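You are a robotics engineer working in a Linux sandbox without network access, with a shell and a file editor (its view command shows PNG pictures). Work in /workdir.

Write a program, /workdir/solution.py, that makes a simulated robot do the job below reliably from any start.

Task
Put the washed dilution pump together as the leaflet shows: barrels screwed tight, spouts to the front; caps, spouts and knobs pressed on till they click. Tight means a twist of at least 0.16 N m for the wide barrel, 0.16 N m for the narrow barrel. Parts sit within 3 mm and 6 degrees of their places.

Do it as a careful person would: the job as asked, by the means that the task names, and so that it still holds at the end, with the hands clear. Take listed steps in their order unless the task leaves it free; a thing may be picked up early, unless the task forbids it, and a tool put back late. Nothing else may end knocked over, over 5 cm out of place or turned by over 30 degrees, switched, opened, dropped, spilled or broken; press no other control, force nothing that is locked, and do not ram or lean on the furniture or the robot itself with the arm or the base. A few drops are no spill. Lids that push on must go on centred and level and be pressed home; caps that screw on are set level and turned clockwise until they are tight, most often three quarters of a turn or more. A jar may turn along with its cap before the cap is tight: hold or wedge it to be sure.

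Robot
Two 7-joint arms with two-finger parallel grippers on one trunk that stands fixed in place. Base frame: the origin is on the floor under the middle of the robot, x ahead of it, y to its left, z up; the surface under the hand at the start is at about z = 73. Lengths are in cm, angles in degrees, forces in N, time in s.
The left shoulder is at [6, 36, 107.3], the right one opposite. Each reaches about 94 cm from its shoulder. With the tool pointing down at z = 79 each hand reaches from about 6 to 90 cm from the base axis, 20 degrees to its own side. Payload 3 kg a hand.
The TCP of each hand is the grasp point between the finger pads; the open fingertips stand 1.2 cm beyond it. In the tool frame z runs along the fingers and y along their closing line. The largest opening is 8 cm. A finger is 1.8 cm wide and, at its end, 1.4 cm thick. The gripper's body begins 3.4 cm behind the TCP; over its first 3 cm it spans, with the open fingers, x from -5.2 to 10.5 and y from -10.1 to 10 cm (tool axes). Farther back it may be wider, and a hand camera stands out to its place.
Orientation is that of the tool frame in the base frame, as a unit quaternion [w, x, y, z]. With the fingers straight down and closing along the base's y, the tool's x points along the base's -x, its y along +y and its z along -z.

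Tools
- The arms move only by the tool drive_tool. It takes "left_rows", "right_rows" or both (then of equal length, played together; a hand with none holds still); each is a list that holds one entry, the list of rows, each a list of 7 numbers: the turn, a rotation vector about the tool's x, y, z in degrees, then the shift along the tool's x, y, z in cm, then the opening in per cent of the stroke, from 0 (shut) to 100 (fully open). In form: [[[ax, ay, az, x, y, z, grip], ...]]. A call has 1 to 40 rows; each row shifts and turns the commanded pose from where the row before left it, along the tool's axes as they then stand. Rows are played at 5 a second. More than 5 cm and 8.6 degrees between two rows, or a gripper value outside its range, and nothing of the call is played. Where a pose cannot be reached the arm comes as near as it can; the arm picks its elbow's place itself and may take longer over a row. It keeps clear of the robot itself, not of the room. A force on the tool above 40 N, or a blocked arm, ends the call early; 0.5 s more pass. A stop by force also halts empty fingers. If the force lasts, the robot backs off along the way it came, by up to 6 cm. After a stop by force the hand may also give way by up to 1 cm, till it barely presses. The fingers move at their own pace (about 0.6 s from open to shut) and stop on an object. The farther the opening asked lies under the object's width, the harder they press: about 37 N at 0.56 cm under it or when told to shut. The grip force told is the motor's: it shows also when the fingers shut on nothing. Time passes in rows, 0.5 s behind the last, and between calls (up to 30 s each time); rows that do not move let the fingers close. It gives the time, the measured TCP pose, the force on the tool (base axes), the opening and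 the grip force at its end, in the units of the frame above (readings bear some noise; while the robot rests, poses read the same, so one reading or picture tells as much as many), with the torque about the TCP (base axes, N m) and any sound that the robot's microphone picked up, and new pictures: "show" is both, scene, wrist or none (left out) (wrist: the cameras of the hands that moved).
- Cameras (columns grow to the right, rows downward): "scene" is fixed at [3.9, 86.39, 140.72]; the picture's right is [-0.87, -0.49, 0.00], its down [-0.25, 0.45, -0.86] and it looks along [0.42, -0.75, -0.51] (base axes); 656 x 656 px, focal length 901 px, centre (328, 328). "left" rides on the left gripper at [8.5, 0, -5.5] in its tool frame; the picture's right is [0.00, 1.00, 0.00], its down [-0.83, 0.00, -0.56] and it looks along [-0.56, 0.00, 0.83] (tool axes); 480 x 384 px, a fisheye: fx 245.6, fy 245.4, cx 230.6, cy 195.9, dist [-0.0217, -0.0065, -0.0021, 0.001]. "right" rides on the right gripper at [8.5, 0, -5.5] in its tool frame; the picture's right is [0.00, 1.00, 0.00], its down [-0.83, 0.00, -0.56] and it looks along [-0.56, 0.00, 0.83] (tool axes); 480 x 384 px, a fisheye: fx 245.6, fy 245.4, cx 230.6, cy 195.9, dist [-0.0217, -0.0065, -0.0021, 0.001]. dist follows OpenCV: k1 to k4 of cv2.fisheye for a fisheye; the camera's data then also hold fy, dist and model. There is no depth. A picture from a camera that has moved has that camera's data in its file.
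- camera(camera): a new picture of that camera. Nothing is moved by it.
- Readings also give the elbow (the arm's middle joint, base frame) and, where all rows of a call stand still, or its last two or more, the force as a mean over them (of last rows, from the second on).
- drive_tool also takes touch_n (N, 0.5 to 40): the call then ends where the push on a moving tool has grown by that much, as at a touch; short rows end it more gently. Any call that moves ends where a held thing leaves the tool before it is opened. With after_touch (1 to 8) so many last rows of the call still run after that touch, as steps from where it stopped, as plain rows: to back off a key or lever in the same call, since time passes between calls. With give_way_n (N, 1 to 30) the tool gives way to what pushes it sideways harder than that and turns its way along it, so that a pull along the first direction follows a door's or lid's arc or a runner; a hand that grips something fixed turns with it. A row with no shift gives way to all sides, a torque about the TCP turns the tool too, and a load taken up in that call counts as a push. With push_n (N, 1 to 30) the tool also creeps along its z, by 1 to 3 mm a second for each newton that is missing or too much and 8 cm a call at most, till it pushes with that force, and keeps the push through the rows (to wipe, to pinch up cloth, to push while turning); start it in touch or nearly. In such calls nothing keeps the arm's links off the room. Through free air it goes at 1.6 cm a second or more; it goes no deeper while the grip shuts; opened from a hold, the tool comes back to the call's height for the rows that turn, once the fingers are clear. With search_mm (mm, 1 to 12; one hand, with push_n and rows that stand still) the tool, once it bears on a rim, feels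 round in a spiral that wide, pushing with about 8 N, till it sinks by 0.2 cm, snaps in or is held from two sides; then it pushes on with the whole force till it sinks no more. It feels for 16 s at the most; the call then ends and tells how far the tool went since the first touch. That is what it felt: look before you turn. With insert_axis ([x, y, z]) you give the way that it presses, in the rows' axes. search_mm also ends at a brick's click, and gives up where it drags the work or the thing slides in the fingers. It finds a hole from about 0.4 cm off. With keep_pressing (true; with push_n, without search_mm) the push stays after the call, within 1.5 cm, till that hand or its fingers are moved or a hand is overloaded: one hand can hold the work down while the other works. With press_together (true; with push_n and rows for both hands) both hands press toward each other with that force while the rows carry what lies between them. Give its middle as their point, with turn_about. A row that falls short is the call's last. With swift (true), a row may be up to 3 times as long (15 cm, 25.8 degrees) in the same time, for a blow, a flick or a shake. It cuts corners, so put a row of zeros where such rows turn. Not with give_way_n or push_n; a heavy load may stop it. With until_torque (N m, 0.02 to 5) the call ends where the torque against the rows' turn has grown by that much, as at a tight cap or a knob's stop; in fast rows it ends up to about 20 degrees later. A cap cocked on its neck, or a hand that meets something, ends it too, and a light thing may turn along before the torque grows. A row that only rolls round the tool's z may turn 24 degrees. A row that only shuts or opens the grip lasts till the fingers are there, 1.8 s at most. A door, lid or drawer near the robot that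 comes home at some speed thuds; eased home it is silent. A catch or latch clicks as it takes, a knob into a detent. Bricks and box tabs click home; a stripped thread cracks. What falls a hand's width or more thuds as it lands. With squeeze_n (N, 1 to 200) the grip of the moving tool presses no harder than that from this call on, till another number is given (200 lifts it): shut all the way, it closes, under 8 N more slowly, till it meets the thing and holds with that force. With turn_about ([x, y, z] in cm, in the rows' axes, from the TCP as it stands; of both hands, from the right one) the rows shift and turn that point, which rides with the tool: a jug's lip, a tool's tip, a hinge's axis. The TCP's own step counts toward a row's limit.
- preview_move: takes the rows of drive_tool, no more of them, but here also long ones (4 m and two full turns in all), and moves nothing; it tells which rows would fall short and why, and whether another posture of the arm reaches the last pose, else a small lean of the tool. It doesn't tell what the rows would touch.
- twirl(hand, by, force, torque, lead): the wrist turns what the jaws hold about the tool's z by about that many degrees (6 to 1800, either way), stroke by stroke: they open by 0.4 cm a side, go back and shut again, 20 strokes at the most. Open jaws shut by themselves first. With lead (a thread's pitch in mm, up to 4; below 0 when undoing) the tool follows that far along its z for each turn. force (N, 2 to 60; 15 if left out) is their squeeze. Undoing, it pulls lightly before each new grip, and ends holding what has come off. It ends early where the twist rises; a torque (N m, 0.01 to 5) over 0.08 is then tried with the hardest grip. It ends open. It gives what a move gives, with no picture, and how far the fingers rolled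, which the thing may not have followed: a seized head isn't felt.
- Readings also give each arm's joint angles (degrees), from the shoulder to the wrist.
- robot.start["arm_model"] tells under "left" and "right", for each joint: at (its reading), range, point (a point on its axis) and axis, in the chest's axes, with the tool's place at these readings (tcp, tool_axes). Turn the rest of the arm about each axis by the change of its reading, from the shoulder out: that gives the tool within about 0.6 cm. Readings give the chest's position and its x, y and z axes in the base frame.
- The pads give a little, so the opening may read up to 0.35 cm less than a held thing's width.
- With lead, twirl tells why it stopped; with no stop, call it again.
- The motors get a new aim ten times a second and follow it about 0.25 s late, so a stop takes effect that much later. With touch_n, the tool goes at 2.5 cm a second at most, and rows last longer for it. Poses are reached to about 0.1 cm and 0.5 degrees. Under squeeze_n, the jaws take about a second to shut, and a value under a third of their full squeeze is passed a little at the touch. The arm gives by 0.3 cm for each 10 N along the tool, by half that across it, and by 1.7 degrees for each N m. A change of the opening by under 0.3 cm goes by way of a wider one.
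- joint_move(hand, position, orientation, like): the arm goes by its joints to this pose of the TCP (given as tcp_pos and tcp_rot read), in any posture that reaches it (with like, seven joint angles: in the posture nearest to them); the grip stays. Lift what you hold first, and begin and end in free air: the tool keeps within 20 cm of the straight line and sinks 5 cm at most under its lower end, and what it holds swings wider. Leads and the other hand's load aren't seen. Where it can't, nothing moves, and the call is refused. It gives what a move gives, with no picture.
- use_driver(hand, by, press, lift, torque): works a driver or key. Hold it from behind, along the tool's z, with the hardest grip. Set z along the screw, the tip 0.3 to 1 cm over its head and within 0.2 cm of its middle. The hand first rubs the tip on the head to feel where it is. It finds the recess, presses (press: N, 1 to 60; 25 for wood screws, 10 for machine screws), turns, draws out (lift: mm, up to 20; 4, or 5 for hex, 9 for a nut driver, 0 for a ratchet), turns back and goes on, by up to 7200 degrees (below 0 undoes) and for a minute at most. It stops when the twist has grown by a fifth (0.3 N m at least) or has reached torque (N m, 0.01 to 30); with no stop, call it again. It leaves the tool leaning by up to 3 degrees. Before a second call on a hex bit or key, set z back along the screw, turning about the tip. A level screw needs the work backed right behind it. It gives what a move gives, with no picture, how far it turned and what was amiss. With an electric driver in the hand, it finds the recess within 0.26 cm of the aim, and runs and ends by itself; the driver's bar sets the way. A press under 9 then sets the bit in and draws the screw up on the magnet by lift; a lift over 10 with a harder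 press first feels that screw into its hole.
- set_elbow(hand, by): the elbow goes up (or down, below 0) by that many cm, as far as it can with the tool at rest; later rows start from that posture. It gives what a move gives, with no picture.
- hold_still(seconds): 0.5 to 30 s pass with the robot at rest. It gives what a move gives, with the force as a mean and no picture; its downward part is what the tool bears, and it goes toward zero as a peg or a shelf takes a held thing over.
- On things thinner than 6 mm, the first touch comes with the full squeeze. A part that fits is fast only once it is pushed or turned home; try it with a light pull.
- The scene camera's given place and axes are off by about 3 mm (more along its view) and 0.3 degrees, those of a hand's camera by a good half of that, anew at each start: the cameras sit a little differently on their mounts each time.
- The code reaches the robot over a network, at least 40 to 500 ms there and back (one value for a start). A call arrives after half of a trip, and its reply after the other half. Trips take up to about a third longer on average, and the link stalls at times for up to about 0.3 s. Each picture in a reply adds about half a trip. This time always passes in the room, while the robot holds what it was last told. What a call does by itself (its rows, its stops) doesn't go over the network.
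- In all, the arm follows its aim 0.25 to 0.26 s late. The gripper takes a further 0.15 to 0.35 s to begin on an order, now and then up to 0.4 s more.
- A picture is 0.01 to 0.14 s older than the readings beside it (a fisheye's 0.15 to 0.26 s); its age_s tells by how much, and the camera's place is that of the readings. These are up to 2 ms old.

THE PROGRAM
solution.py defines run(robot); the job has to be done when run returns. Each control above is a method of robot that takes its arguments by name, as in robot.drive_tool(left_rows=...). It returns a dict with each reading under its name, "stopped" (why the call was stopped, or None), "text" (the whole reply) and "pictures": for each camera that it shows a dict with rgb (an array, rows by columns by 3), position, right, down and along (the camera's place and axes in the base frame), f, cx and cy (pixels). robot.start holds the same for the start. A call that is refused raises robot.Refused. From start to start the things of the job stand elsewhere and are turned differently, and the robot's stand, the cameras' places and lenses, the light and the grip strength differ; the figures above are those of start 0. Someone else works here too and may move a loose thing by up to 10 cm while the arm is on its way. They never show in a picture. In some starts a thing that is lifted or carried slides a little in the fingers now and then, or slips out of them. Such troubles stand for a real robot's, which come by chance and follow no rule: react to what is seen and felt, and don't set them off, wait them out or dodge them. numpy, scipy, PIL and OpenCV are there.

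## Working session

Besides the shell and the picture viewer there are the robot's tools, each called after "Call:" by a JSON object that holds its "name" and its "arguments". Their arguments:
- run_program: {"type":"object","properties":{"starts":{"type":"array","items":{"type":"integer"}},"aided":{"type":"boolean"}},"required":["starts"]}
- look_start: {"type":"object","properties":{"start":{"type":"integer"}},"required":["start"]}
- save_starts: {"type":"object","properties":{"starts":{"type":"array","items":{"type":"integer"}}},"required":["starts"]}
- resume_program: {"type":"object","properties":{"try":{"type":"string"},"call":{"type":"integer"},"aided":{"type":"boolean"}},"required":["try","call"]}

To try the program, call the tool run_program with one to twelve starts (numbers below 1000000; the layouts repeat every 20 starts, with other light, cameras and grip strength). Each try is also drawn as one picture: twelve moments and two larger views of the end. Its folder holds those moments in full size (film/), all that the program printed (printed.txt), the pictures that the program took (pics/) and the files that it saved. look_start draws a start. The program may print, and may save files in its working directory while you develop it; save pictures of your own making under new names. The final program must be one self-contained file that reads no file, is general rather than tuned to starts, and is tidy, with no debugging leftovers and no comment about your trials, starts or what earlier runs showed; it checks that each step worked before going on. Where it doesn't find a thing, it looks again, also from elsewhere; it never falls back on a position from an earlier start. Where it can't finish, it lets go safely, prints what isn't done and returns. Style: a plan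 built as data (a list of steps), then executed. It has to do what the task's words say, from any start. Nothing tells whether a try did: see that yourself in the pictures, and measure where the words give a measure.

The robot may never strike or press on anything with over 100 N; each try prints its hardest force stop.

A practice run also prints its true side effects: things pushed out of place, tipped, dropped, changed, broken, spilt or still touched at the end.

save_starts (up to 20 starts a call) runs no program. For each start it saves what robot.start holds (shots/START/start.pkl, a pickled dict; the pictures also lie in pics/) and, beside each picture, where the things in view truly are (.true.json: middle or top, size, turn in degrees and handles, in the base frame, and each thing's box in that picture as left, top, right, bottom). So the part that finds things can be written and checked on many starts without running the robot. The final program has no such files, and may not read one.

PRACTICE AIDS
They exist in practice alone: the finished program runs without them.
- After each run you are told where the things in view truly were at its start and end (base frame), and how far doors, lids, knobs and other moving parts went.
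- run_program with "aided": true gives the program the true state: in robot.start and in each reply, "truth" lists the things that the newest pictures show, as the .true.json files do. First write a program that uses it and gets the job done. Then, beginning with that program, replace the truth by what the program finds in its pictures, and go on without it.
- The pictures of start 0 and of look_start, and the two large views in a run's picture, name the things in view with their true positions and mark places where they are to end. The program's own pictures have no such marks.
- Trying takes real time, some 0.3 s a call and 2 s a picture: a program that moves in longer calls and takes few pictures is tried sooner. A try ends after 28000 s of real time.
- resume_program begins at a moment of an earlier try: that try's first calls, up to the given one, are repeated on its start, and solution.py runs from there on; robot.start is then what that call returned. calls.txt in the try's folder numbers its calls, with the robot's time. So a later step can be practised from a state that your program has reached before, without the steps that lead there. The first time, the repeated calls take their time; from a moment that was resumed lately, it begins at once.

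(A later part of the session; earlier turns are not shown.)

```bash
cd /workdir && ls && wc -l src/* && cat dev/mk.sh dev/build.sh dev/ed.py && cat dev/hooks.py
```

```text
__pycache__
dev
final.py
mc.py
mont.py
mount0.pkl
o1.txt
o2.txt
pics
runs
shots
solution.py
src
start0
t.py
t2.py
t3.py
tr.py
ts.py
v
   101 src/a_geometry.py
   250 src/b_shapes.py
   207 src/c_vision.py
   291 src/d_finding.py
   199 src/e_parts.py
   196 src/f_robot.py
   248 src/g_world.py
   261 src/h_planning.py
   399 src/i_skills.py
    68 src/j_plan.py
  2220 total
#!/bin/bash
# development version of solution.py; $1 = extra arguments of dev_run
cat > /workdir/solution.py <<EOT
import os; os.environ['OMP_NUM_THREADS']=os.environ['OPENBLAS_NUM_THREADS']='1'
def run(robot):
    G={'__name__':'__main__'}
    exec(open('/workdir/dev/lib.py').read(),G); exec(compile(open('/workdir/dev/hooks.py').read(),'hooks','exec'),G)
    G['cv2'].setNumThreads(1); G['dev_run'](robot,$1)
EOT
rm -f /workdir/STOP
#!/bin/bash
# the self-contained program
cd /workdir; python3 - <<'P'
import glob
parts=[open(f).read().strip('\n') for f in sorted(glob.glob('src/[a-y]_*.py'))]
open('final.py','w').write('\n\n\n'.join(parts)+'\n')
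P
python3 -c "import runpy; runpy.run_path('final.py')" && wc final.py
def sub(f,a,b,n=1):
    s=open(f).read(); assert a in s,(f,a); open(f,'w').write(s.replace(a,b,n))
def between(f,a,b,new):
    s=open(f).read(); i=s.index(a); j=s.index(b,i) if b else len(s); open(f,'w').write(s[:i]+new+s[j:])
a,b,c,d,e,f,g,h,i,j=['/workdir/src/'+n+'.py' for n in 'a_geometry b_shapes c_vision d_finding e_parts f_robot g_world h_planning i_skills j_plan'.split()]
# development hooks: logging against the truth
NAMES={'large ball':'large valve ball','small ball':'small valve ball','blue cage':'blue valve cage','orange cage':'orange valve cage','blue cap':'blue barrel cap','orange cap':'orange barrel cap','knob':'red knob'}
import traceback, resource, builtins
def dev_run(robot, stop=None, go=None):
    spy=Spy(robot); say=spy.say; log=open('log.txt','w',buffering=1); records=[]
    def out(*a,**k):
        if k: return builtins.print(*a,**k)
        s=' '.join(str(x) for x in a); builtins.print(f"[{spy.n} t{spy.last['clock']:.0f}]",s,file=log); say(s)
    globals()['print']=out
    def err(kind,pose):
        r=spy.shots[-1]; mid=carry(pose,kind.shape.middle)
        c=[t for t in r.get('truth') or [] if t['name']==NAMES.get(kind.name,kind.name)]
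        if not c: return f'at {mid} tilt {tilt_of(pose):.0f}'
        t=min(c,key=lambda t:length(t['centre']-mid)); return f"at {mid} err {mid-t['centre']} tilt {tilt_of(pose):.0f}/{t['tilt']}"
    def idx(views): return [v.shot for v in views]
    def wrap_(cls,name,after):
        f=getattr(cls,name)
        def g(self,*a,**k):
            t=time.process_time(); r=f(self,*a,**k); after(self,r,time.process_time()-t,*a,**k); return r
        setattr(cls,name,g)
    def views(self,r,t,reply):
        for v in r: v.shot=(len(spy.shots)-1,[h for h in self.cameras if self.cameras[h] is v.camera][0])
    wrap_(Link,'views',views)
    def rec(self,r,t,part,vs,span,guess=None):
        records.append(('recognise',part.kind.name,idx(vs),span,part.last_seen,part.pose))
        out('  recognise',part.kind.name,span,f'{t:.1f}s',idx(vs),(err(part.kind,part.pose),round(part.kind.proof(part.pose,vs),2)) if r else 'NO')
    wrap_(World,'recognise',rec)
    def parts(self,r,t,vs):
        out(f'  survey {t:.0f}s base',self.base[:3,3],f'{heading(self.base[:3,0]):.1f}',len(self.clutter),'; '.join(p.kind.name+(' LOST' if p.pose is None else f' {p.middle[0]:.0f},{p.middle[1]:.0f}') for p in self.parts if not p.fitted))
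    wrap_(World,'survey',parts)
    wrap_(World,'calibrate',lambda self,r,t,vs: out('  calibrate',self.base[:3,3],f'{heading(self.base[:3,0]):.2f}',*[c.mount for c in {id(v.camera):v.camera for v in vs}.values()]))
    fb=World.follow_base
    def follow(self,vs):
        b=self.base; m=match(BASE,b,vs); r=fb(self,vs); records.append(('base',idx(vs),b,self.base))
        if self.base is not b or not r or m<.35: out(f'  base {m:.2f}->{match(BASE,self.base,vs):.2f}',r,self.base[:3,3]-b[:3,3],idx(vs))
        return r
    World.follow_base=follow
    def seated(self,r,t,step,v):
        records.append(('seated',PLAN.index(step),idx([v]),self.base)); P=self.base@step.home
        out('  seated',r,idx([v]),f'{step.kind.proof(P,[v]):.2f}',err(step.kind,P))
    wrap_(World,'seated',seated)
    me=Fitter.has_slid
    def measure(self,v):
        b=self.hold.inside; r=me(self,v); h=self.hold; k=h.part.kind; records.append(('measure',k.name,idx([v]),b,h.inside))
        out('  SLID' if r else '  in hand 0.0',idx([v]),carry(h.inside,k.shape.middle)-carry(b,k.shape.middle),np.round(turn_vector(h.inside[:3,:3]@b[:3,:3].T),1),f'{match(k.shape,v.tool@h.inside,[v]):.2f}',err(k,v.tool@h.inside)); return r
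    Fitter.has_slid=measure
    wrap_(Fitter,'leave',lambda self,r,t: out('  left it'))
    ta=Fitter.take
    def take(self,h,vs):
        out('  take',h.hand.side,f'cost {h.cost:.1f} tilt {180-tilt_of(h.tool):.0f} yaw {h.hand.arm.yaw(h.tool):.0f} pitch {180-tilt_of(h.inside):.0f} w {h.grip.width}',h.tool[:3,3]); return ta(self,h,vs)
    Fitter.take=take
    wrap_(Fitter,'sink',lambda self,r,t,step,tool: out('  sink',r,self.hold.hand.pose[:3,3]-tool[:3,3],f'tilt {180-tilt_of(tool):.0f}','click' if self.link.clicked else ''))
    wrap_(Planner,'holds',lambda self,r,t,*a: t>3 and out(f'  holds {t:.1f}s',len(r)))
    wrap_(Planner,'pairing',lambda self,r,t,*a: (t>3 or r[0]>12) and out(f'  pairing {t:.1f}s {r[0]:.1f}',r[1] is not None))
    wrap_(Planner,'crossing',lambda self,r,t,*a: t>2 and out(f'  crossing {t:.1f}s'))
    F=[]; init=Fitter.__init__
    def init_(self,*a): init(self,*a); F.append(self)
    Fitter.__init__=init_
    def state():
        f=F[0]; w=f.world
        return dict(leaflet=w.leaflet,base=w.base,table=w.table,mats=[m[1] for m in w.mats],clutter=w.clutter,heights=w.heights,parts=[(p.pose,p.last_seen,p.fitted,p.dropped) for p in w.parts],mounts={h:c.mount for h,c in f.link.cameras.items()},call=spy.n,grips=[h.grip for h in f.hands],shot=len(spy.shots))
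    states=[]; co=Fitter.carry_out
    def carry_out(self,step):
        states.append(state()); pickle.dump((states,records),open('states.pkl','wb'))
        if os.path.exists('/workdir/STOP') or stop is not None and PLAN.index(step)>=stop: raise Trouble('stopped for development')
        return co(self,step)
    Fitter.carry_out=carry_out
    at=Fitter.attempt
    def attempt(self,step,part):
        if os.path.exists('/workdir/STOP') or os.path.exists('STOP'): raise SystemError('stopped')
        spy.save(); return at(self,step,part)
    Fitter.attempt=attempt
    try: (go or run)(spy)
    except Exception: out(traceback.format_exc())
    if F and F[0].world.base is not None: states.append(state())
    pickle.dump((states,records),open('states.pkl','wb'))
    spy.camera(camera='scene'); spy.save(); out('cpu',round(time.process_time()),'MB',resource.getrusage(0).ru_maxrss//1000)

def survey_only(spy):
    def stop(self,views): raise Trouble('pictures only')
    World.find_base=stop
    try: Fitter(spy,PLAN).survey()
    except Trouble: pass
```

```bash
cd /workdir && cat src/a_* src/b_* src/c_*
```

```text
import functools
import itertools
import re
from dataclasses import dataclass, field, replace

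import cv2
import numpy as np
from scipy import ndimage
from scipy.spatial import ConvexHull, cKDTree
from scipy.spatial.transform import Rotation


# ----------------------------------------------------------------------------- poses (4 x 4, cm, degrees)

X, Y, Z = np.eye(3)


def length(v):
    return np.linalg.norm(v, axis=-1)


def unit(v):
    v = np.asarray(v, float)
    return v / (length(v)[..., None] + 1e-12)


def turn(axis, degrees=1.0):
    vector = np.asarray(axis, float) * np.asarray(degrees, float)[..., None]
    return Rotation.from_rotvec(vector.reshape(-1, 3), degrees=True).as_matrix().reshape(vector.shape + (3,))


def turn_vector(rot):
    return Rotation.from_matrix(rot).as_rotvec(degrees=True)


def angle_between(a, b):
    return np.degrees(np.arccos(np.clip(np.sum(unit(a) * unit(b), -1), -1, 1)))


def swing(a, b):
    """The smallest rotation that takes direction a to direction b."""
    return turn(unit(np.cross(a, np.asarray(b) + (1e-7, 2e-7, 0))), angle_between(a, b))


def bearing(degrees):
    radians = np.radians(degrees)
    return np.stack([np.cos(radians), np.sin(radians), 0 * radians], -1)


def heading(v):
    return np.degrees(np.arctan2(v[..., 1], v[..., 0]))


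def wrap(degrees):
    return (degrees + 180) % 360 - 180


def pose_of(position=(0, 0, 0), rot=np.eye(3)):
    position = np.asarray(position, float)
    pose = np.zeros(np.broadcast_shapes(position.shape[:-1], rot.shape[:-2]) + (4, 4))
    pose[..., :3, :3], pose[..., :3, 3], pose[..., 3, 3] = rot, position, 1
    return pose


def inverse(pose):
    back = np.swapaxes(pose[..., :3, :3], -1, -2)
    return pose_of(-(back @ pose[..., :3, 3:])[..., 0], back)


def carry(pose, points):
    """Points moved by a pose, or by each of several poses."""
    points = np.asarray(points, float)
    origin = pose[..., :3, 3]
    return points @ np.swapaxes(pose[..., :3, :3], -1, -2) + (origin[..., None, :] if points.ndim > 1 else origin)


def shifted(pose, by):
    return pose_of(pose[..., :3, 3] + by, pose[..., :3, :3])


def turned(pose, rot, about):
    return pose_of(about + rot @ (pose[:3, 3] - about), rot @ pose[:3, :3])


def tilt_of(pose):
    return angle_between(pose[..., :3, 2], Z)


def steps_between(a, b, pitch):
    """Middles of equal steps of about this pitch from a to b."""
    count = max(1, round(abs(b - a) / pitch))
    return a + (np.arange(count) + 0.5) / count * (b - a)


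def grid(*axes):
    return np.stack(np.meshgrid(*axes, indexing="ij"), -1).reshape(-1, len(axes))


def ramp(value, low, high):
    return np.clip((value - low) / (high - low), 0, 1)


# ----------------------------------------------------------------------------- shapes

def slab(start, step, low, high):
    """Where the lines start + t * step enter and leave low..high."""
    step = np.where(np.abs(step) < 1e-9, 1e-9, step)
    a, b = (low - start) / step, (high - start) / step
    return np.minimum(a, b), np.maximum(a, b)


def circle(radius, z, pitch):
    angle = steps_between(0, 2 * np.pi, min(pitch / radius, 0.5))
    c, s = np.cos(angle), np.sin(angle)
    return np.stack([radius * c, radius * s, z + 0 * c], 1), np.stack([-s, c, 0 * c], 1)


class Piece:
    """A simple body. It gives its edges as seen from an eye, where rays meet it, and its distance."""
    inset = 0.02

    def __init__(self, paint=None, at=None):
        self.paint = paint
        self.at = np.eye(4) if at is None else at
        self.back = inverse(self.at)


class Round(Piece):
    """A turned body about z with a profile of (radius, z) corners."""

    def __init__(self, profile, paint=None, at=None, rims=True):
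        super().__init__(paint, at)
        self.profile, self.rims = profile, rims
        self.bands = [(a, b) for a, b in zip(profile, profile[1:]) if b[1] > a[1]]
        self.radii, self.lows, self.highs = np.array(
            [(min(a[0], b[0]), a[1], b[1]) for a, b in self.bands]).T[:, :, None]

    def edges(self, eye, pitch):
        found = [circle(r, z, pitch) for r, z in self.profile] if self.rims else []
        for (r0, z0), (r1, z1) in self.bands:
            slope = (r1 - r0) / (z1 - z0)
            cosine = (r0 + slope * (eye[2] - z0)) / (np.hypot(*eye[:2]) + 1e-9)
            if abs(cosine) < 1:
                z = steps_between(z0, z1, pitch)[:, None]
                for side in (1, -1):
                    out = bearing(np.degrees(np.arctan2(eye[1], eye[0]) + side * np.arccos(cosine)))
                    found.append((out * (r0 + slope * (z - z0)) + z * Z, unit(out * slope + Z) + 0 * z))
        return found

    def meet(self, eye, rays):
        a = rays[:, 0] ** 2 + rays[:, 1] ** 2 + 1e-12
        b = rays[:, :2] @ eye[:2]
        square = b * b - a * (eye[:2] @ eye[:2] - (self.radii - self.inset) ** 2)
        root = np.sqrt(np.maximum(square, 0))
        enter, leave = slab(eye[2], rays[:, 2], self.lows, self.highs)
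        enter, leave = np.maximum(enter, (-b - root) / a), np.minimum(leave, (root - b) / a)
        return np.where((square > 0) & (enter < leave) & (leave > 0), enter, np.inf).min(0)

    def distance(self, points):
        radii = np.array([[max(a[0], b[0])] for a, b in self.bands])
        out = np.hypot(points[:, 0], points[:, 1]) - radii
        over = np.maximum(self.lows - points[:, 2], points[:, 2] - self.highs)
        return (np.hypot(np.maximum(out, 0), np.maximum(over, 0)) + np.minimum(np.maximum(out, over), 0)).min(0)

    def skin(self, pitch):
        levels = list(self.profile) + [(a[0], z) for a, b in self.bands for z in steps_between(a[1], b[1], pitch)]
        return np.concatenate([circle(r, z, pitch)[0] for r, z in levels])


class Box(Piece):
    def __init__(self, low, high, paint=None, at=None):
        super().__init__(paint, at)
        self.low, self.high = np.minimum(low, high), np.maximum(low, high)

    def edges(self, eye, pitch):
        found = []
        for k in range(3):
            spans = list(zip(self.low, self.high))
            spans[k] = steps_between(*spans[k], pitch)
            points = grid(*spans)
            found.append((points, np.eye(3)[k] + 0 * points))
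        return found

    def meet(self, eye, rays):
        enter, leave = slab(eye, rays, self.low + self.inset, self.high - self.inset)
        enter, leave = enter.max(1), leave.min(1)
        return np.where((enter < leave) & (leave > 0), enter, np.inf)

    def distance(self, points):
        out = np.maximum(self.low - points, points - self.high)
        return np.linalg.norm(np.maximum(out, 0), axis=1) + np.minimum(out.max(1), 0)

    def skin(self, pitch):
        points = grid(*[np.linspace(a, b, 2 + int((b - a) / pitch)) for a, b in zip(self.low, self.high)])
        return points[self.distance(points) > -1e-6]


class Ball(Piece):
    def __init__(self, radius):
        super().__init__(None, pose_of(radius * Z))
        self.radius = radius

    def edges(self, eye, pitch):
        near = self.radius ** 2 / np.linalg.norm(eye)
        points, tangents = circle(np.sqrt(self.radius ** 2 - near ** 2), near, pitch)
        facing = swing(Z, unit(eye))
        return [(points @ facing.T, tangents @ facing.T)]

    def meet(self, eye, rays):
        b = rays @ eye
        square = b * b - eye @ eye + (self.radius - self.inset) ** 2
        return np.where(square > 0, -b - np.sqrt(np.abs(square)), np.inf)

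    def distance(self, points):
        return np.linalg.norm(points, axis=1) - self.radius

    def skin(self, pitch):
        directions = grid(*[(-1, 0, 1)] * 3)
        return self.radius * unit(directions[directions.any(1)])


class Shape:
    """A rigid thing: solid pieces, and dark round holes (x, y, z, radius, facing)."""

    def __init__(self, pieces, holes=(), pitch=0.2):
        self.pieces, self.holes, self.pitch = list(pieces), holes, pitch
        self.skin = np.concatenate([carry(p.at, p.skin(0.7)) for p in self.pieces])
        self.hull = self.skin[ConvexHull(self.skin).vertices]
        self.middle, self.half = (self.skin.min(0) + self.skin.max(0)) / 2, np.ptp(self.skin, axis=0) / 2
        self.reach = length(self.skin - self.middle).max()
        self.height = self.skin[:, 2].max()

    def spine(self):
        """Points along the axes of the round pieces, with the axis's direction and the radius at each."""
        rings = [(carry(piece.at, z * Z), piece.at[:3, 2], a[0])
                 for piece in self.pieces for a, b in piece.bands for z in steps_between(a[1], b[1], 0.6)]
        return [np.array(column) for column in zip(*rings)]

    def lowest(self, poses):
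        return carry(poses, self.hull)[..., 2].min(-1)

    def gaps(self, poses, points, limit):
        """For each pose, how near the shape comes to the points; no more than the limit."""
        result, middles = np.full(len(poses), float(limit)), carry(poses, self.middle)
        points = points[cKDTree(middles).query(points, distance_upper_bound=self.reach + limit)[0] < np.inf]
        for first in range(0, len(poses), 64):
            local = carry(inverse(poses[first:first + 64]), points)
            near = np.nonzero((np.abs(local - self.middle) < self.half + limit).all(-1))
            np.minimum.at(result, first + near[0], self.distance(local[near]))
        return result

    def meet(self, eye, rays):
        return np.min([p.meet(carry(p.back, eye), rays @ p.at[:3, :3]) for p in self.pieces], 0)

    def distance(self, points):
        return np.min([p.distance(carry(p.back, points)) for p in self.pieces], 0)

    def outline(self, eye, coarse=1.0):
        """Visible edge points, the direction across each edge, and the paint that lies in that direction."""
        pitch = self.pitch * coarse
        found = [(carry(p.at, points), tangents @ p.at[:3, :3].T, [p.paint or ""] * len(points))
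                 for p in self.pieces for points, tangents in p.edges(carry(p.back, eye), pitch)]
        points, tangents, paints = (np.concatenate(column) for column in zip(*found))
        paints = paints.astype("U6")
        across = unit(np.cross(tangents, points - eye))
        aside = 0.006 * np.linalg.norm(eye - points, axis=1, keepdims=True) * across
        ahead, behind = (np.isfinite(self.meet(eye, unit(points + s * aside - eye))) for s in (1, -1))
        across[behind & ~ahead] *= -1
        paints[ahead == behind] = ""
        for x, y, z, radius, facing in self.holes:
            if (eye[2] - z) * facing > 0.15 * np.linalg.norm(eye - (x, y, z)):
                rim, along = circle(radius, z, min(pitch / 2, radius / 3))
                inward = unit(np.cross(along, rim + (x, y, 0) - eye))
                inward *= -np.sign(np.sum(inward[:, :2] * rim[:, :2], 1))[:, None]
                points, across = np.vstack([points, rim + (x, y, 0)]), np.vstack([across, inward])
                paints = np.append(paints, ["dark"] * len(rim))
        seen = self.meet(eye, unit(points - eye)) > np.linalg.norm(points - eye, axis=1) - 0.04
        return points[seen], across[seen], paints[seen]


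def rod(radius, low, high, paint=None, at=None, rims=True):
    return Round([(radius, low), (radius, high)], paint, at, rims)


def tube(radius, a, b):
    a, b = np.array(a, float), np.array(b, float)
    return rod(radius, 0, np.linalg.norm(b - a), at=pose_of(a, swing(Z, unit(b - a))), rims=False)


def finger_pieces(opening, inset=0.0):
    pieces = []
    for side in (1, -1):
        face = side * opening / 2
        pieces.append(Box((-0.9, face + side * inset, -0.75), (0.9, face + side * 1.5, 1.15)))
        pieces.append(Box((-1.05, face + side * max(0.3, 5 * inset), -2.0), (1.05, face + side * 2.2, -0.6)))
        pieces.append(Box((-1.1, face + side * max(0.3, 5 * inset), -4.0), (1.1, face + side * 2.75, -2.0)))
    return pieces


@functools.lru_cache(maxsize=None)
def gripper_shape(opening):
    """What the hand hides from its own camera, in the tool frame."""
    return Shape([Box((-2.1, -10.2, -10.0), (2.1, 10.2, -3.3))] + finger_pieces(opening, 0.2))


@functools.lru_cache(maxsize=None)
def fingers_shape(opening):
    return Shape(finger_pieces(opening))


HAND = Shape([Box((-2.1, -10.2, -11), (2.1, 10.2, -3.4)), Box((-5.2, -1.8, -9), (3.1, 1.8, -4.5)),
              Box((6.4, -2, -9), (11, 2, -3.8)), Box((2, -0.6, -10.5), (8, 0.6, -5.5)),
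              Box((-3, 0, -15.5), (3, 9, -11)), rod(4.6, -22, -9)])


def cage_shape(skirt, flange, paint):
    profile = [(skirt - 0.12, 0), (skirt, 0.15), (skirt, 1.2), (flange, 1.2), (flange, 1.5), (0.6, 1.5), (0.6, 2.7)]
    return Shape([Round(profile, paint)], holes=[(0, 0, 2.7, 0.3, 1)], pitch=0.15)


def cap_shape(radius, paint):
    return Shape([rod(radius, 0, 1.3, paint)], holes=[(0, 0, 1.3, 0.5, 1)], pitch=radius / 10)


def barrel_shape(collar, radius, paint):
    return Shape([rod(collar, 0, 1.7, paint), rod(radius, 1.7, 8.5)], pitch=collar / 10)


def plunger_shape(radius):
    return Shape([rod(radius, 0, 0.9, rims=False), rod(radius, 0.9, 1.5, "white"),
                  Round([(0.45, 1.5), (0.45, 7.5), (0.29, 7.5), (0.29, 9.35)])], pitch=0.25)


def spout_shape():
    bends = [(0, 0, 3.0), (0, 0, 5.3), (0.3, 0, 6.0), (1, 0, 6.3), (3.25, 0, 6.3), (3.95, 0, 6.0), (4.25, 0, 5.3), (4.25, 0, 4.1)]
    return Shape([Round([(0.37, 0), (0.37, 1.15), (0.73, 1.15), (0.73, 3.0)], "dark")]
                 + [tube(0.25, a, b) for a, b in zip(bends, bends[1:])])


KNOB = Shape([Round([(0.8, 0), (0.8, 0.5), (1.05, 0.85), (1.05, 1.62), (0.87, 1.88)], "red")],
             holes=[(0, 0, 0, 0.32, -1)], pitch=0.15)
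SPOUT = spout_shape()
BAR = Shape([Box((-7.5, -1.2, 0), (7.5, 1.2, 0.8))], holes=[(x, 0, 0.8, 0.38, 1) for x in (-4.5, 4.5)], pitch=0.4)
LEAFLET = Shape([Box((0, -21, 0), (0.2, 21, 29.7), "white", pose_of(0.5 * Z, turn(Y, 30)))], pitch=1.0)
MAT = Shape([Box((-9, -15, 0), (9, 15, 0.8), "white")], pitch=0.8)
BASE = Shape([Box((-6.5, -10.9, 0), (6.5, 10.9, 1.4)), Box((-5.1, -8.5, 1.4), (5.1, 8.5, 5), "white"),
              rod(2.2, 5, 6.2, at=pose_of((1.7, 4.5, 0))), rod(1.3, 5, 6.2, at=pose_of((1.7, -4.5, 0)))],
             holes=[(1.7, 4.5, 6.2, 0.96, 1), (1.7, -4.5, 6.2, 0.66, 1), (-3.7, 4.5, 5, 0.45, 1), (-3.7, -4.5, 5, 0.45, 1)],
             pitch=0.4)


# ----------------------------------------------------------------------------- pictures

class Camera:
    """A hand camera's fisheye lens, and the correction of its mount that calibration finds."""

    def __init__(self, picture):
        self.focal = np.array([picture["f"], picture["fy"]], float)
        self.centre = np.array([picture["cx"], picture["cy"]], float)
        self.dist = picture["dist"]
        self.size = np.array(picture["rgb"].shape[1::-1])
        self.mount, self.correction = np.zeros(6), np.eye(4)

    def correct(self, mount):
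        self.mount, self.correction = np.array(mount), pose_of(mount[:3], turn(mount[3:]))

    def bend(self, angle):
        k, square = self.dist, angle * angle
        return angle * (1 + square * (k[0] + square * (k[1] + square * (k[2] + square * k[3]))))

    def project(self, local):
        radius = np.hypot(local[..., 0], local[..., 1]) + 1e-9
        scale = self.bend(np.arctan2(radius, local[..., 2])) / radius
        return local[..., :2] * scale[..., None] * self.focal + self.centre

    def unproject(self, pixels):
        flat = (pixels - self.centre) / self.focal
        angles = np.linspace(0, 1.5, 300)
        angle = np.interp(np.linalg.norm(flat, axis=-1), self.bend(angles), angles)[..., None]
        return np.concatenate([unit(flat) * np.sin(angle), np.cos(angle)], -1)


def sample(image, pixels):
    """Values of an image at pixel positions; nothing outside it."""
    flat = np.asarray(pixels, np.float32).reshape(-1, 2)
    padded = np.zeros((-(-max(len(flat), 1) // 1000) * 1000, 2), np.float32)
    padded[:len(flat)] = flat
    values = cv2.remap(image, padded.reshape(-1, 1000, 2), None, cv2.INTER_LINEAR)
    return values.reshape(len(padded), -1)[:len(flat)].reshape(pixels.shape[:-1] + image.shape[2:])


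def blur(image, sigma):
    return cv2.GaussianBlur(image, (0, 0), sigma)


def gradients(image):
    return cv2.Scharr(image, -1, 1, 0) / 32, cv2.Scharr(image, -1, 0, 1) / 32


class View:
    """One picture, with the maps that are drawn from it."""
    LENS_ANGLE = 1.02

    def __init__(self, camera, picture, tool, opening):
        self.camera, self.tool, self.opening = camera, tool, opening
        self.pixels = np.asarray(picture["rgb"], np.uint8)
        axes = np.array([picture["right"], picture["down"], picture["along"]], float).T
        self.told = pose_of(picture["position"], Rotation.from_matrix(axes).as_matrix())

    @property
    def pose(self):
        return self.told @ self.camera.correction

    @property
    def eye(self):
        return self.pose[:3, 3]

    def project(self, points):
        pose = self.pose
        return self.camera.project((points - pose[:3, 3]) @ pose[:3, :3])

    @property
    @functools.lru_cache(maxsize=14)
    def rgb(self):
        return blur(self.pixels.astype(np.float32), 0.6)

    def depth(self):
        """How far each square of four pixels sees before the robot's own hand is in the way."""
        width, height = self.camera.size
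        local = self.camera.unproject(grid(np.arange(0.5, height, 2), np.arange(0.5, width, 2))[:, ::-1])
        to_tool = inverse(self.tool) @ self.pose
        far = gripper_shape(round(self.opening, 1)).meet(to_tool[:3, 3], local @ to_tool[:3, :3].T)
        far = np.where(local[:, 2] > np.cos(self.LENS_ANGLE), np.minimum(far, 1e3), 0).astype(np.float32)
        return ndimage.minimum_filter(far.reshape(-1, (width + 1) // 2), 3, mode="constant")

    def sees(self, points, pixels=None):
        pixels = self.project(points) if pixels is None else pixels
        column, row = np.moveaxis(np.clip(np.rint(pixels), 0, self.camera.size - 1).astype(int) // 2, -1, 0)
        return length(points - self.eye) < self.depth[row, column]

    def paint(self, name):
        """How strongly each pixel shows this paint."""
        r, g, b = np.moveaxis(self.rgb, -1, 0)
        total = r + g + b + 20
        if name == "blue":
            return ramp((b - r) / total, 0.0, 0.2)
        if name == "orange":
            return ramp((r - b) / total, 0.14, 0.34) * ramp((g - b) / total, 0.04, 0.11)
        if name == "red":
            return ramp((r - g) / total, 0.1, 0.3) * ramp((g - b) / total, 0.15, 0.08)
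        return np.log(total) * (1.0 if name == "white" else -1.0)

    @functools.lru_cache(maxsize=14)
    def edges(self):
        """Doubled-angle direction and strength, from 0 to 1, of the edge at each pixel."""
        gx, gy = np.array(gradients(self.rgb)) / (blur(self.rgb.mean(2), 2) + 15)[..., None]
        xx, yy, xy = (gx * gx).mean(2), (gy * gy).mean(2), (gx * gy).mean(2)
        return np.dstack([xx - yy, 2 * xy, xx + yy]) / (xx + yy + 0.035 ** 2)[..., None]

    @functools.lru_cache(maxsize=40)
    def edge_field(self, name, sigma):
        """Edge directions: signed ones up a paint's slope or, with no paint, doubled angles of any edge."""
        if not name:
            return blur(self.edges()[..., :2], sigma)
        gx, gy = gradients(blur(self.paint(name), 1.0))
        return blur(np.dstack([gx, gy]) * (self.edges()[..., 2] / np.sqrt(gx * gx + gy * gy + 0.025 ** 2))[..., None], sigma)

    def trace(self, shape, pose, coarse=1.0):
        """The shape's outline in this picture: points, pixels, unit normals, pixels per cm across, paints."""
        points, across, paints = shape.outline(carry(inverse(pose), self.eye), coarse)
        points, across = carry(pose, points), across @ pose[:3, :3].T
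        along = unit(np.cross(points - self.eye, across))
        pixels, beside, ahead = self.project(np.stack([points, points + 0.01 * across, points + 0.01 * along]))
        normals = unit(ahead - pixels)[:, ::-1] * (1, -1)
        scale = np.sum((beside - pixels) * normals, 1) / 0.01
        return points, pixels, normals * np.sign(scale)[:, None], across * np.abs(scale)[:, None], paints

    def agreement(self, pixels, normals, paints, sigma):
        """For each outline pixel, from -1 to 1: is there such an edge in the picture?"""
        result = np.zeros(pixels.shape[:-1], np.float32)
        for name in set(paints):
            mine = paints == name
            nx, ny = normals[mine].T
            wanted = (nx, ny) if name else (nx * nx - ny * ny, 2 * nx * ny)
            found = sample(self.edge_field(name, sigma), pixels[..., mine, :])
            result[..., mine] = found[..., 0] * wanted[0] + found[..., 1] * wanted[1]
        return result

    def nearest_edges(self, pixels, normals, paints, window):
        """Offset along each normal to the best edge within about the window, and that edge's weight."""
        offsets = np.arange(-np.ceil(window) - 2, np.ceil(window) + 2.1, 0.5)
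        line = pixels[:, None] + normals[:, None] * offsets[:, None]
        colour = sample(self.rgb, line)
        level = colour.mean((1, 2))[:, None] + 30
        strength = np.linalg.norm(np.gradient(colour, axis=1), axis=2) * 2 / level
        for name in set(paints) - {""}:
            mine = paints == name
            slope = np.gradient(sample(self.paint(name), line[mine]), axis=1) * 2
            strength[mine] *= ramp(ndimage.maximum_filter1d(slope, 3, axis=1), 0.0, 0.08)
        left, middle, right = strength[:, :-2], strength[:, 1:-1], strength[:, 2:]
        liking = np.sqrt(middle) * np.exp(-0.5 * (offsets[1:-1] / window) ** 2)
        best = np.where((middle >= left) & (middle > right), liking, 0).argmax(1)
        left, middle, right = (a[np.arange(len(best)), best] for a in (left, middle, right))
        fine = np.clip(0.5 * (right - left) / np.maximum(2 * middle - left - right, 1e-6), -0.5, 0.5)
        return offsets[1:-1][best] + 0.5 * fine, middle ** 2 / (middle ** 2 + 0.08 ** 2)


# ----------------------------------------------------------------------------- fitting shapes to pictures

FREE = (2.0, 2.0, 2.0, 20.0, 20.0, 20.0)
LEVEL = (2.0, 2.0, 2.0, 0.01, 0.01, 20.0)
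MOUNT_DOUBT = np.array([0.17, 0.17, 0.17, 0.17, 0.17, 0.17])


def fit(shape, pose, views, doubt=FREE, axes=np.eye(3), windows=(5, 4, 3, 2, 1.5, 1.5), calibrate=False, pivot=None):
    """Moves a pose onto the pictures' edges. doubt: its spread in cm and degrees along and about the axes."""
    cameras = list({id(v.camera): v.camera for v in views}.values()) if calibrate else []
    stiffness = 1 / np.concatenate([doubt] + [MOUNT_DOUBT] * len(cameras)) ** 2
    moved = np.concatenate([np.zeros(6)] + [c.mount for c in cameras])
    for window in windows:
        middle = carry(pose, shape.middle) if pivot is None else pivot
        normal, pull = np.diag(stiffness), -stiffness * moved
        for view in views:
            traced = view.trace(shape, pose)
            points, pixels, normals, slope, paints = (a[view.sees(traced[0], traced[1])] for a in traced)
            if len(points) < 5:
                continue
            offset, weight = view.nearest_edges(pixels, normals, paints, window)
            weight *= 0.5 / (1 + (offset / (0.45 * window)) ** 2) ** 2
            rows = np.zeros((len(points), len(moved)))
            rows[:, :6] = np.hstack([slope @ axes, np.radians(np.cross(points - middle, slope) @ axes)])
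            if calibrate:
                k, own = 6 + 6 * cameras.index(view.camera), view.pose[:3, :3]
                rows[:, k:k + 6] = -np.hstack([slope @ own, np.radians(np.cross(points - view.eye, slope) @ own)])
            normal, pull = normal + rows.T @ (rows * weight[:, None]), pull + rows.T @ (weight * offset)
        step = np.linalg.solve(normal, pull)
        moved += step
        pose = shifted(turned(pose, turn(axes @ step[3:6], 1), middle), axes @ step[:3])
        for k, camera in enumerate(cameras):
            camera.correct(moved[6 + 6 * k:12 + 6 * k])
    return pose


def match(shape, pose, views, plain=0.6):
    """How well the pictures bear a pose out: near 0 for nothing, 0.5 and more for a clear thing."""
    total = count = 0.0
    for view in views:
        points, pixels, normals, _, paints = view.trace(shape, pose)
        seen = view.sees(points, pixels)
        if seen.any():
            weight = np.where(paints[seen] == "", plain, 1.0) / len(points)
            total += view.agreement(pixels[seen], normals[seen], paints[seen], 0.7) @ weight
            count += weight.sum()
    return total / max(count, plain / 2)
```

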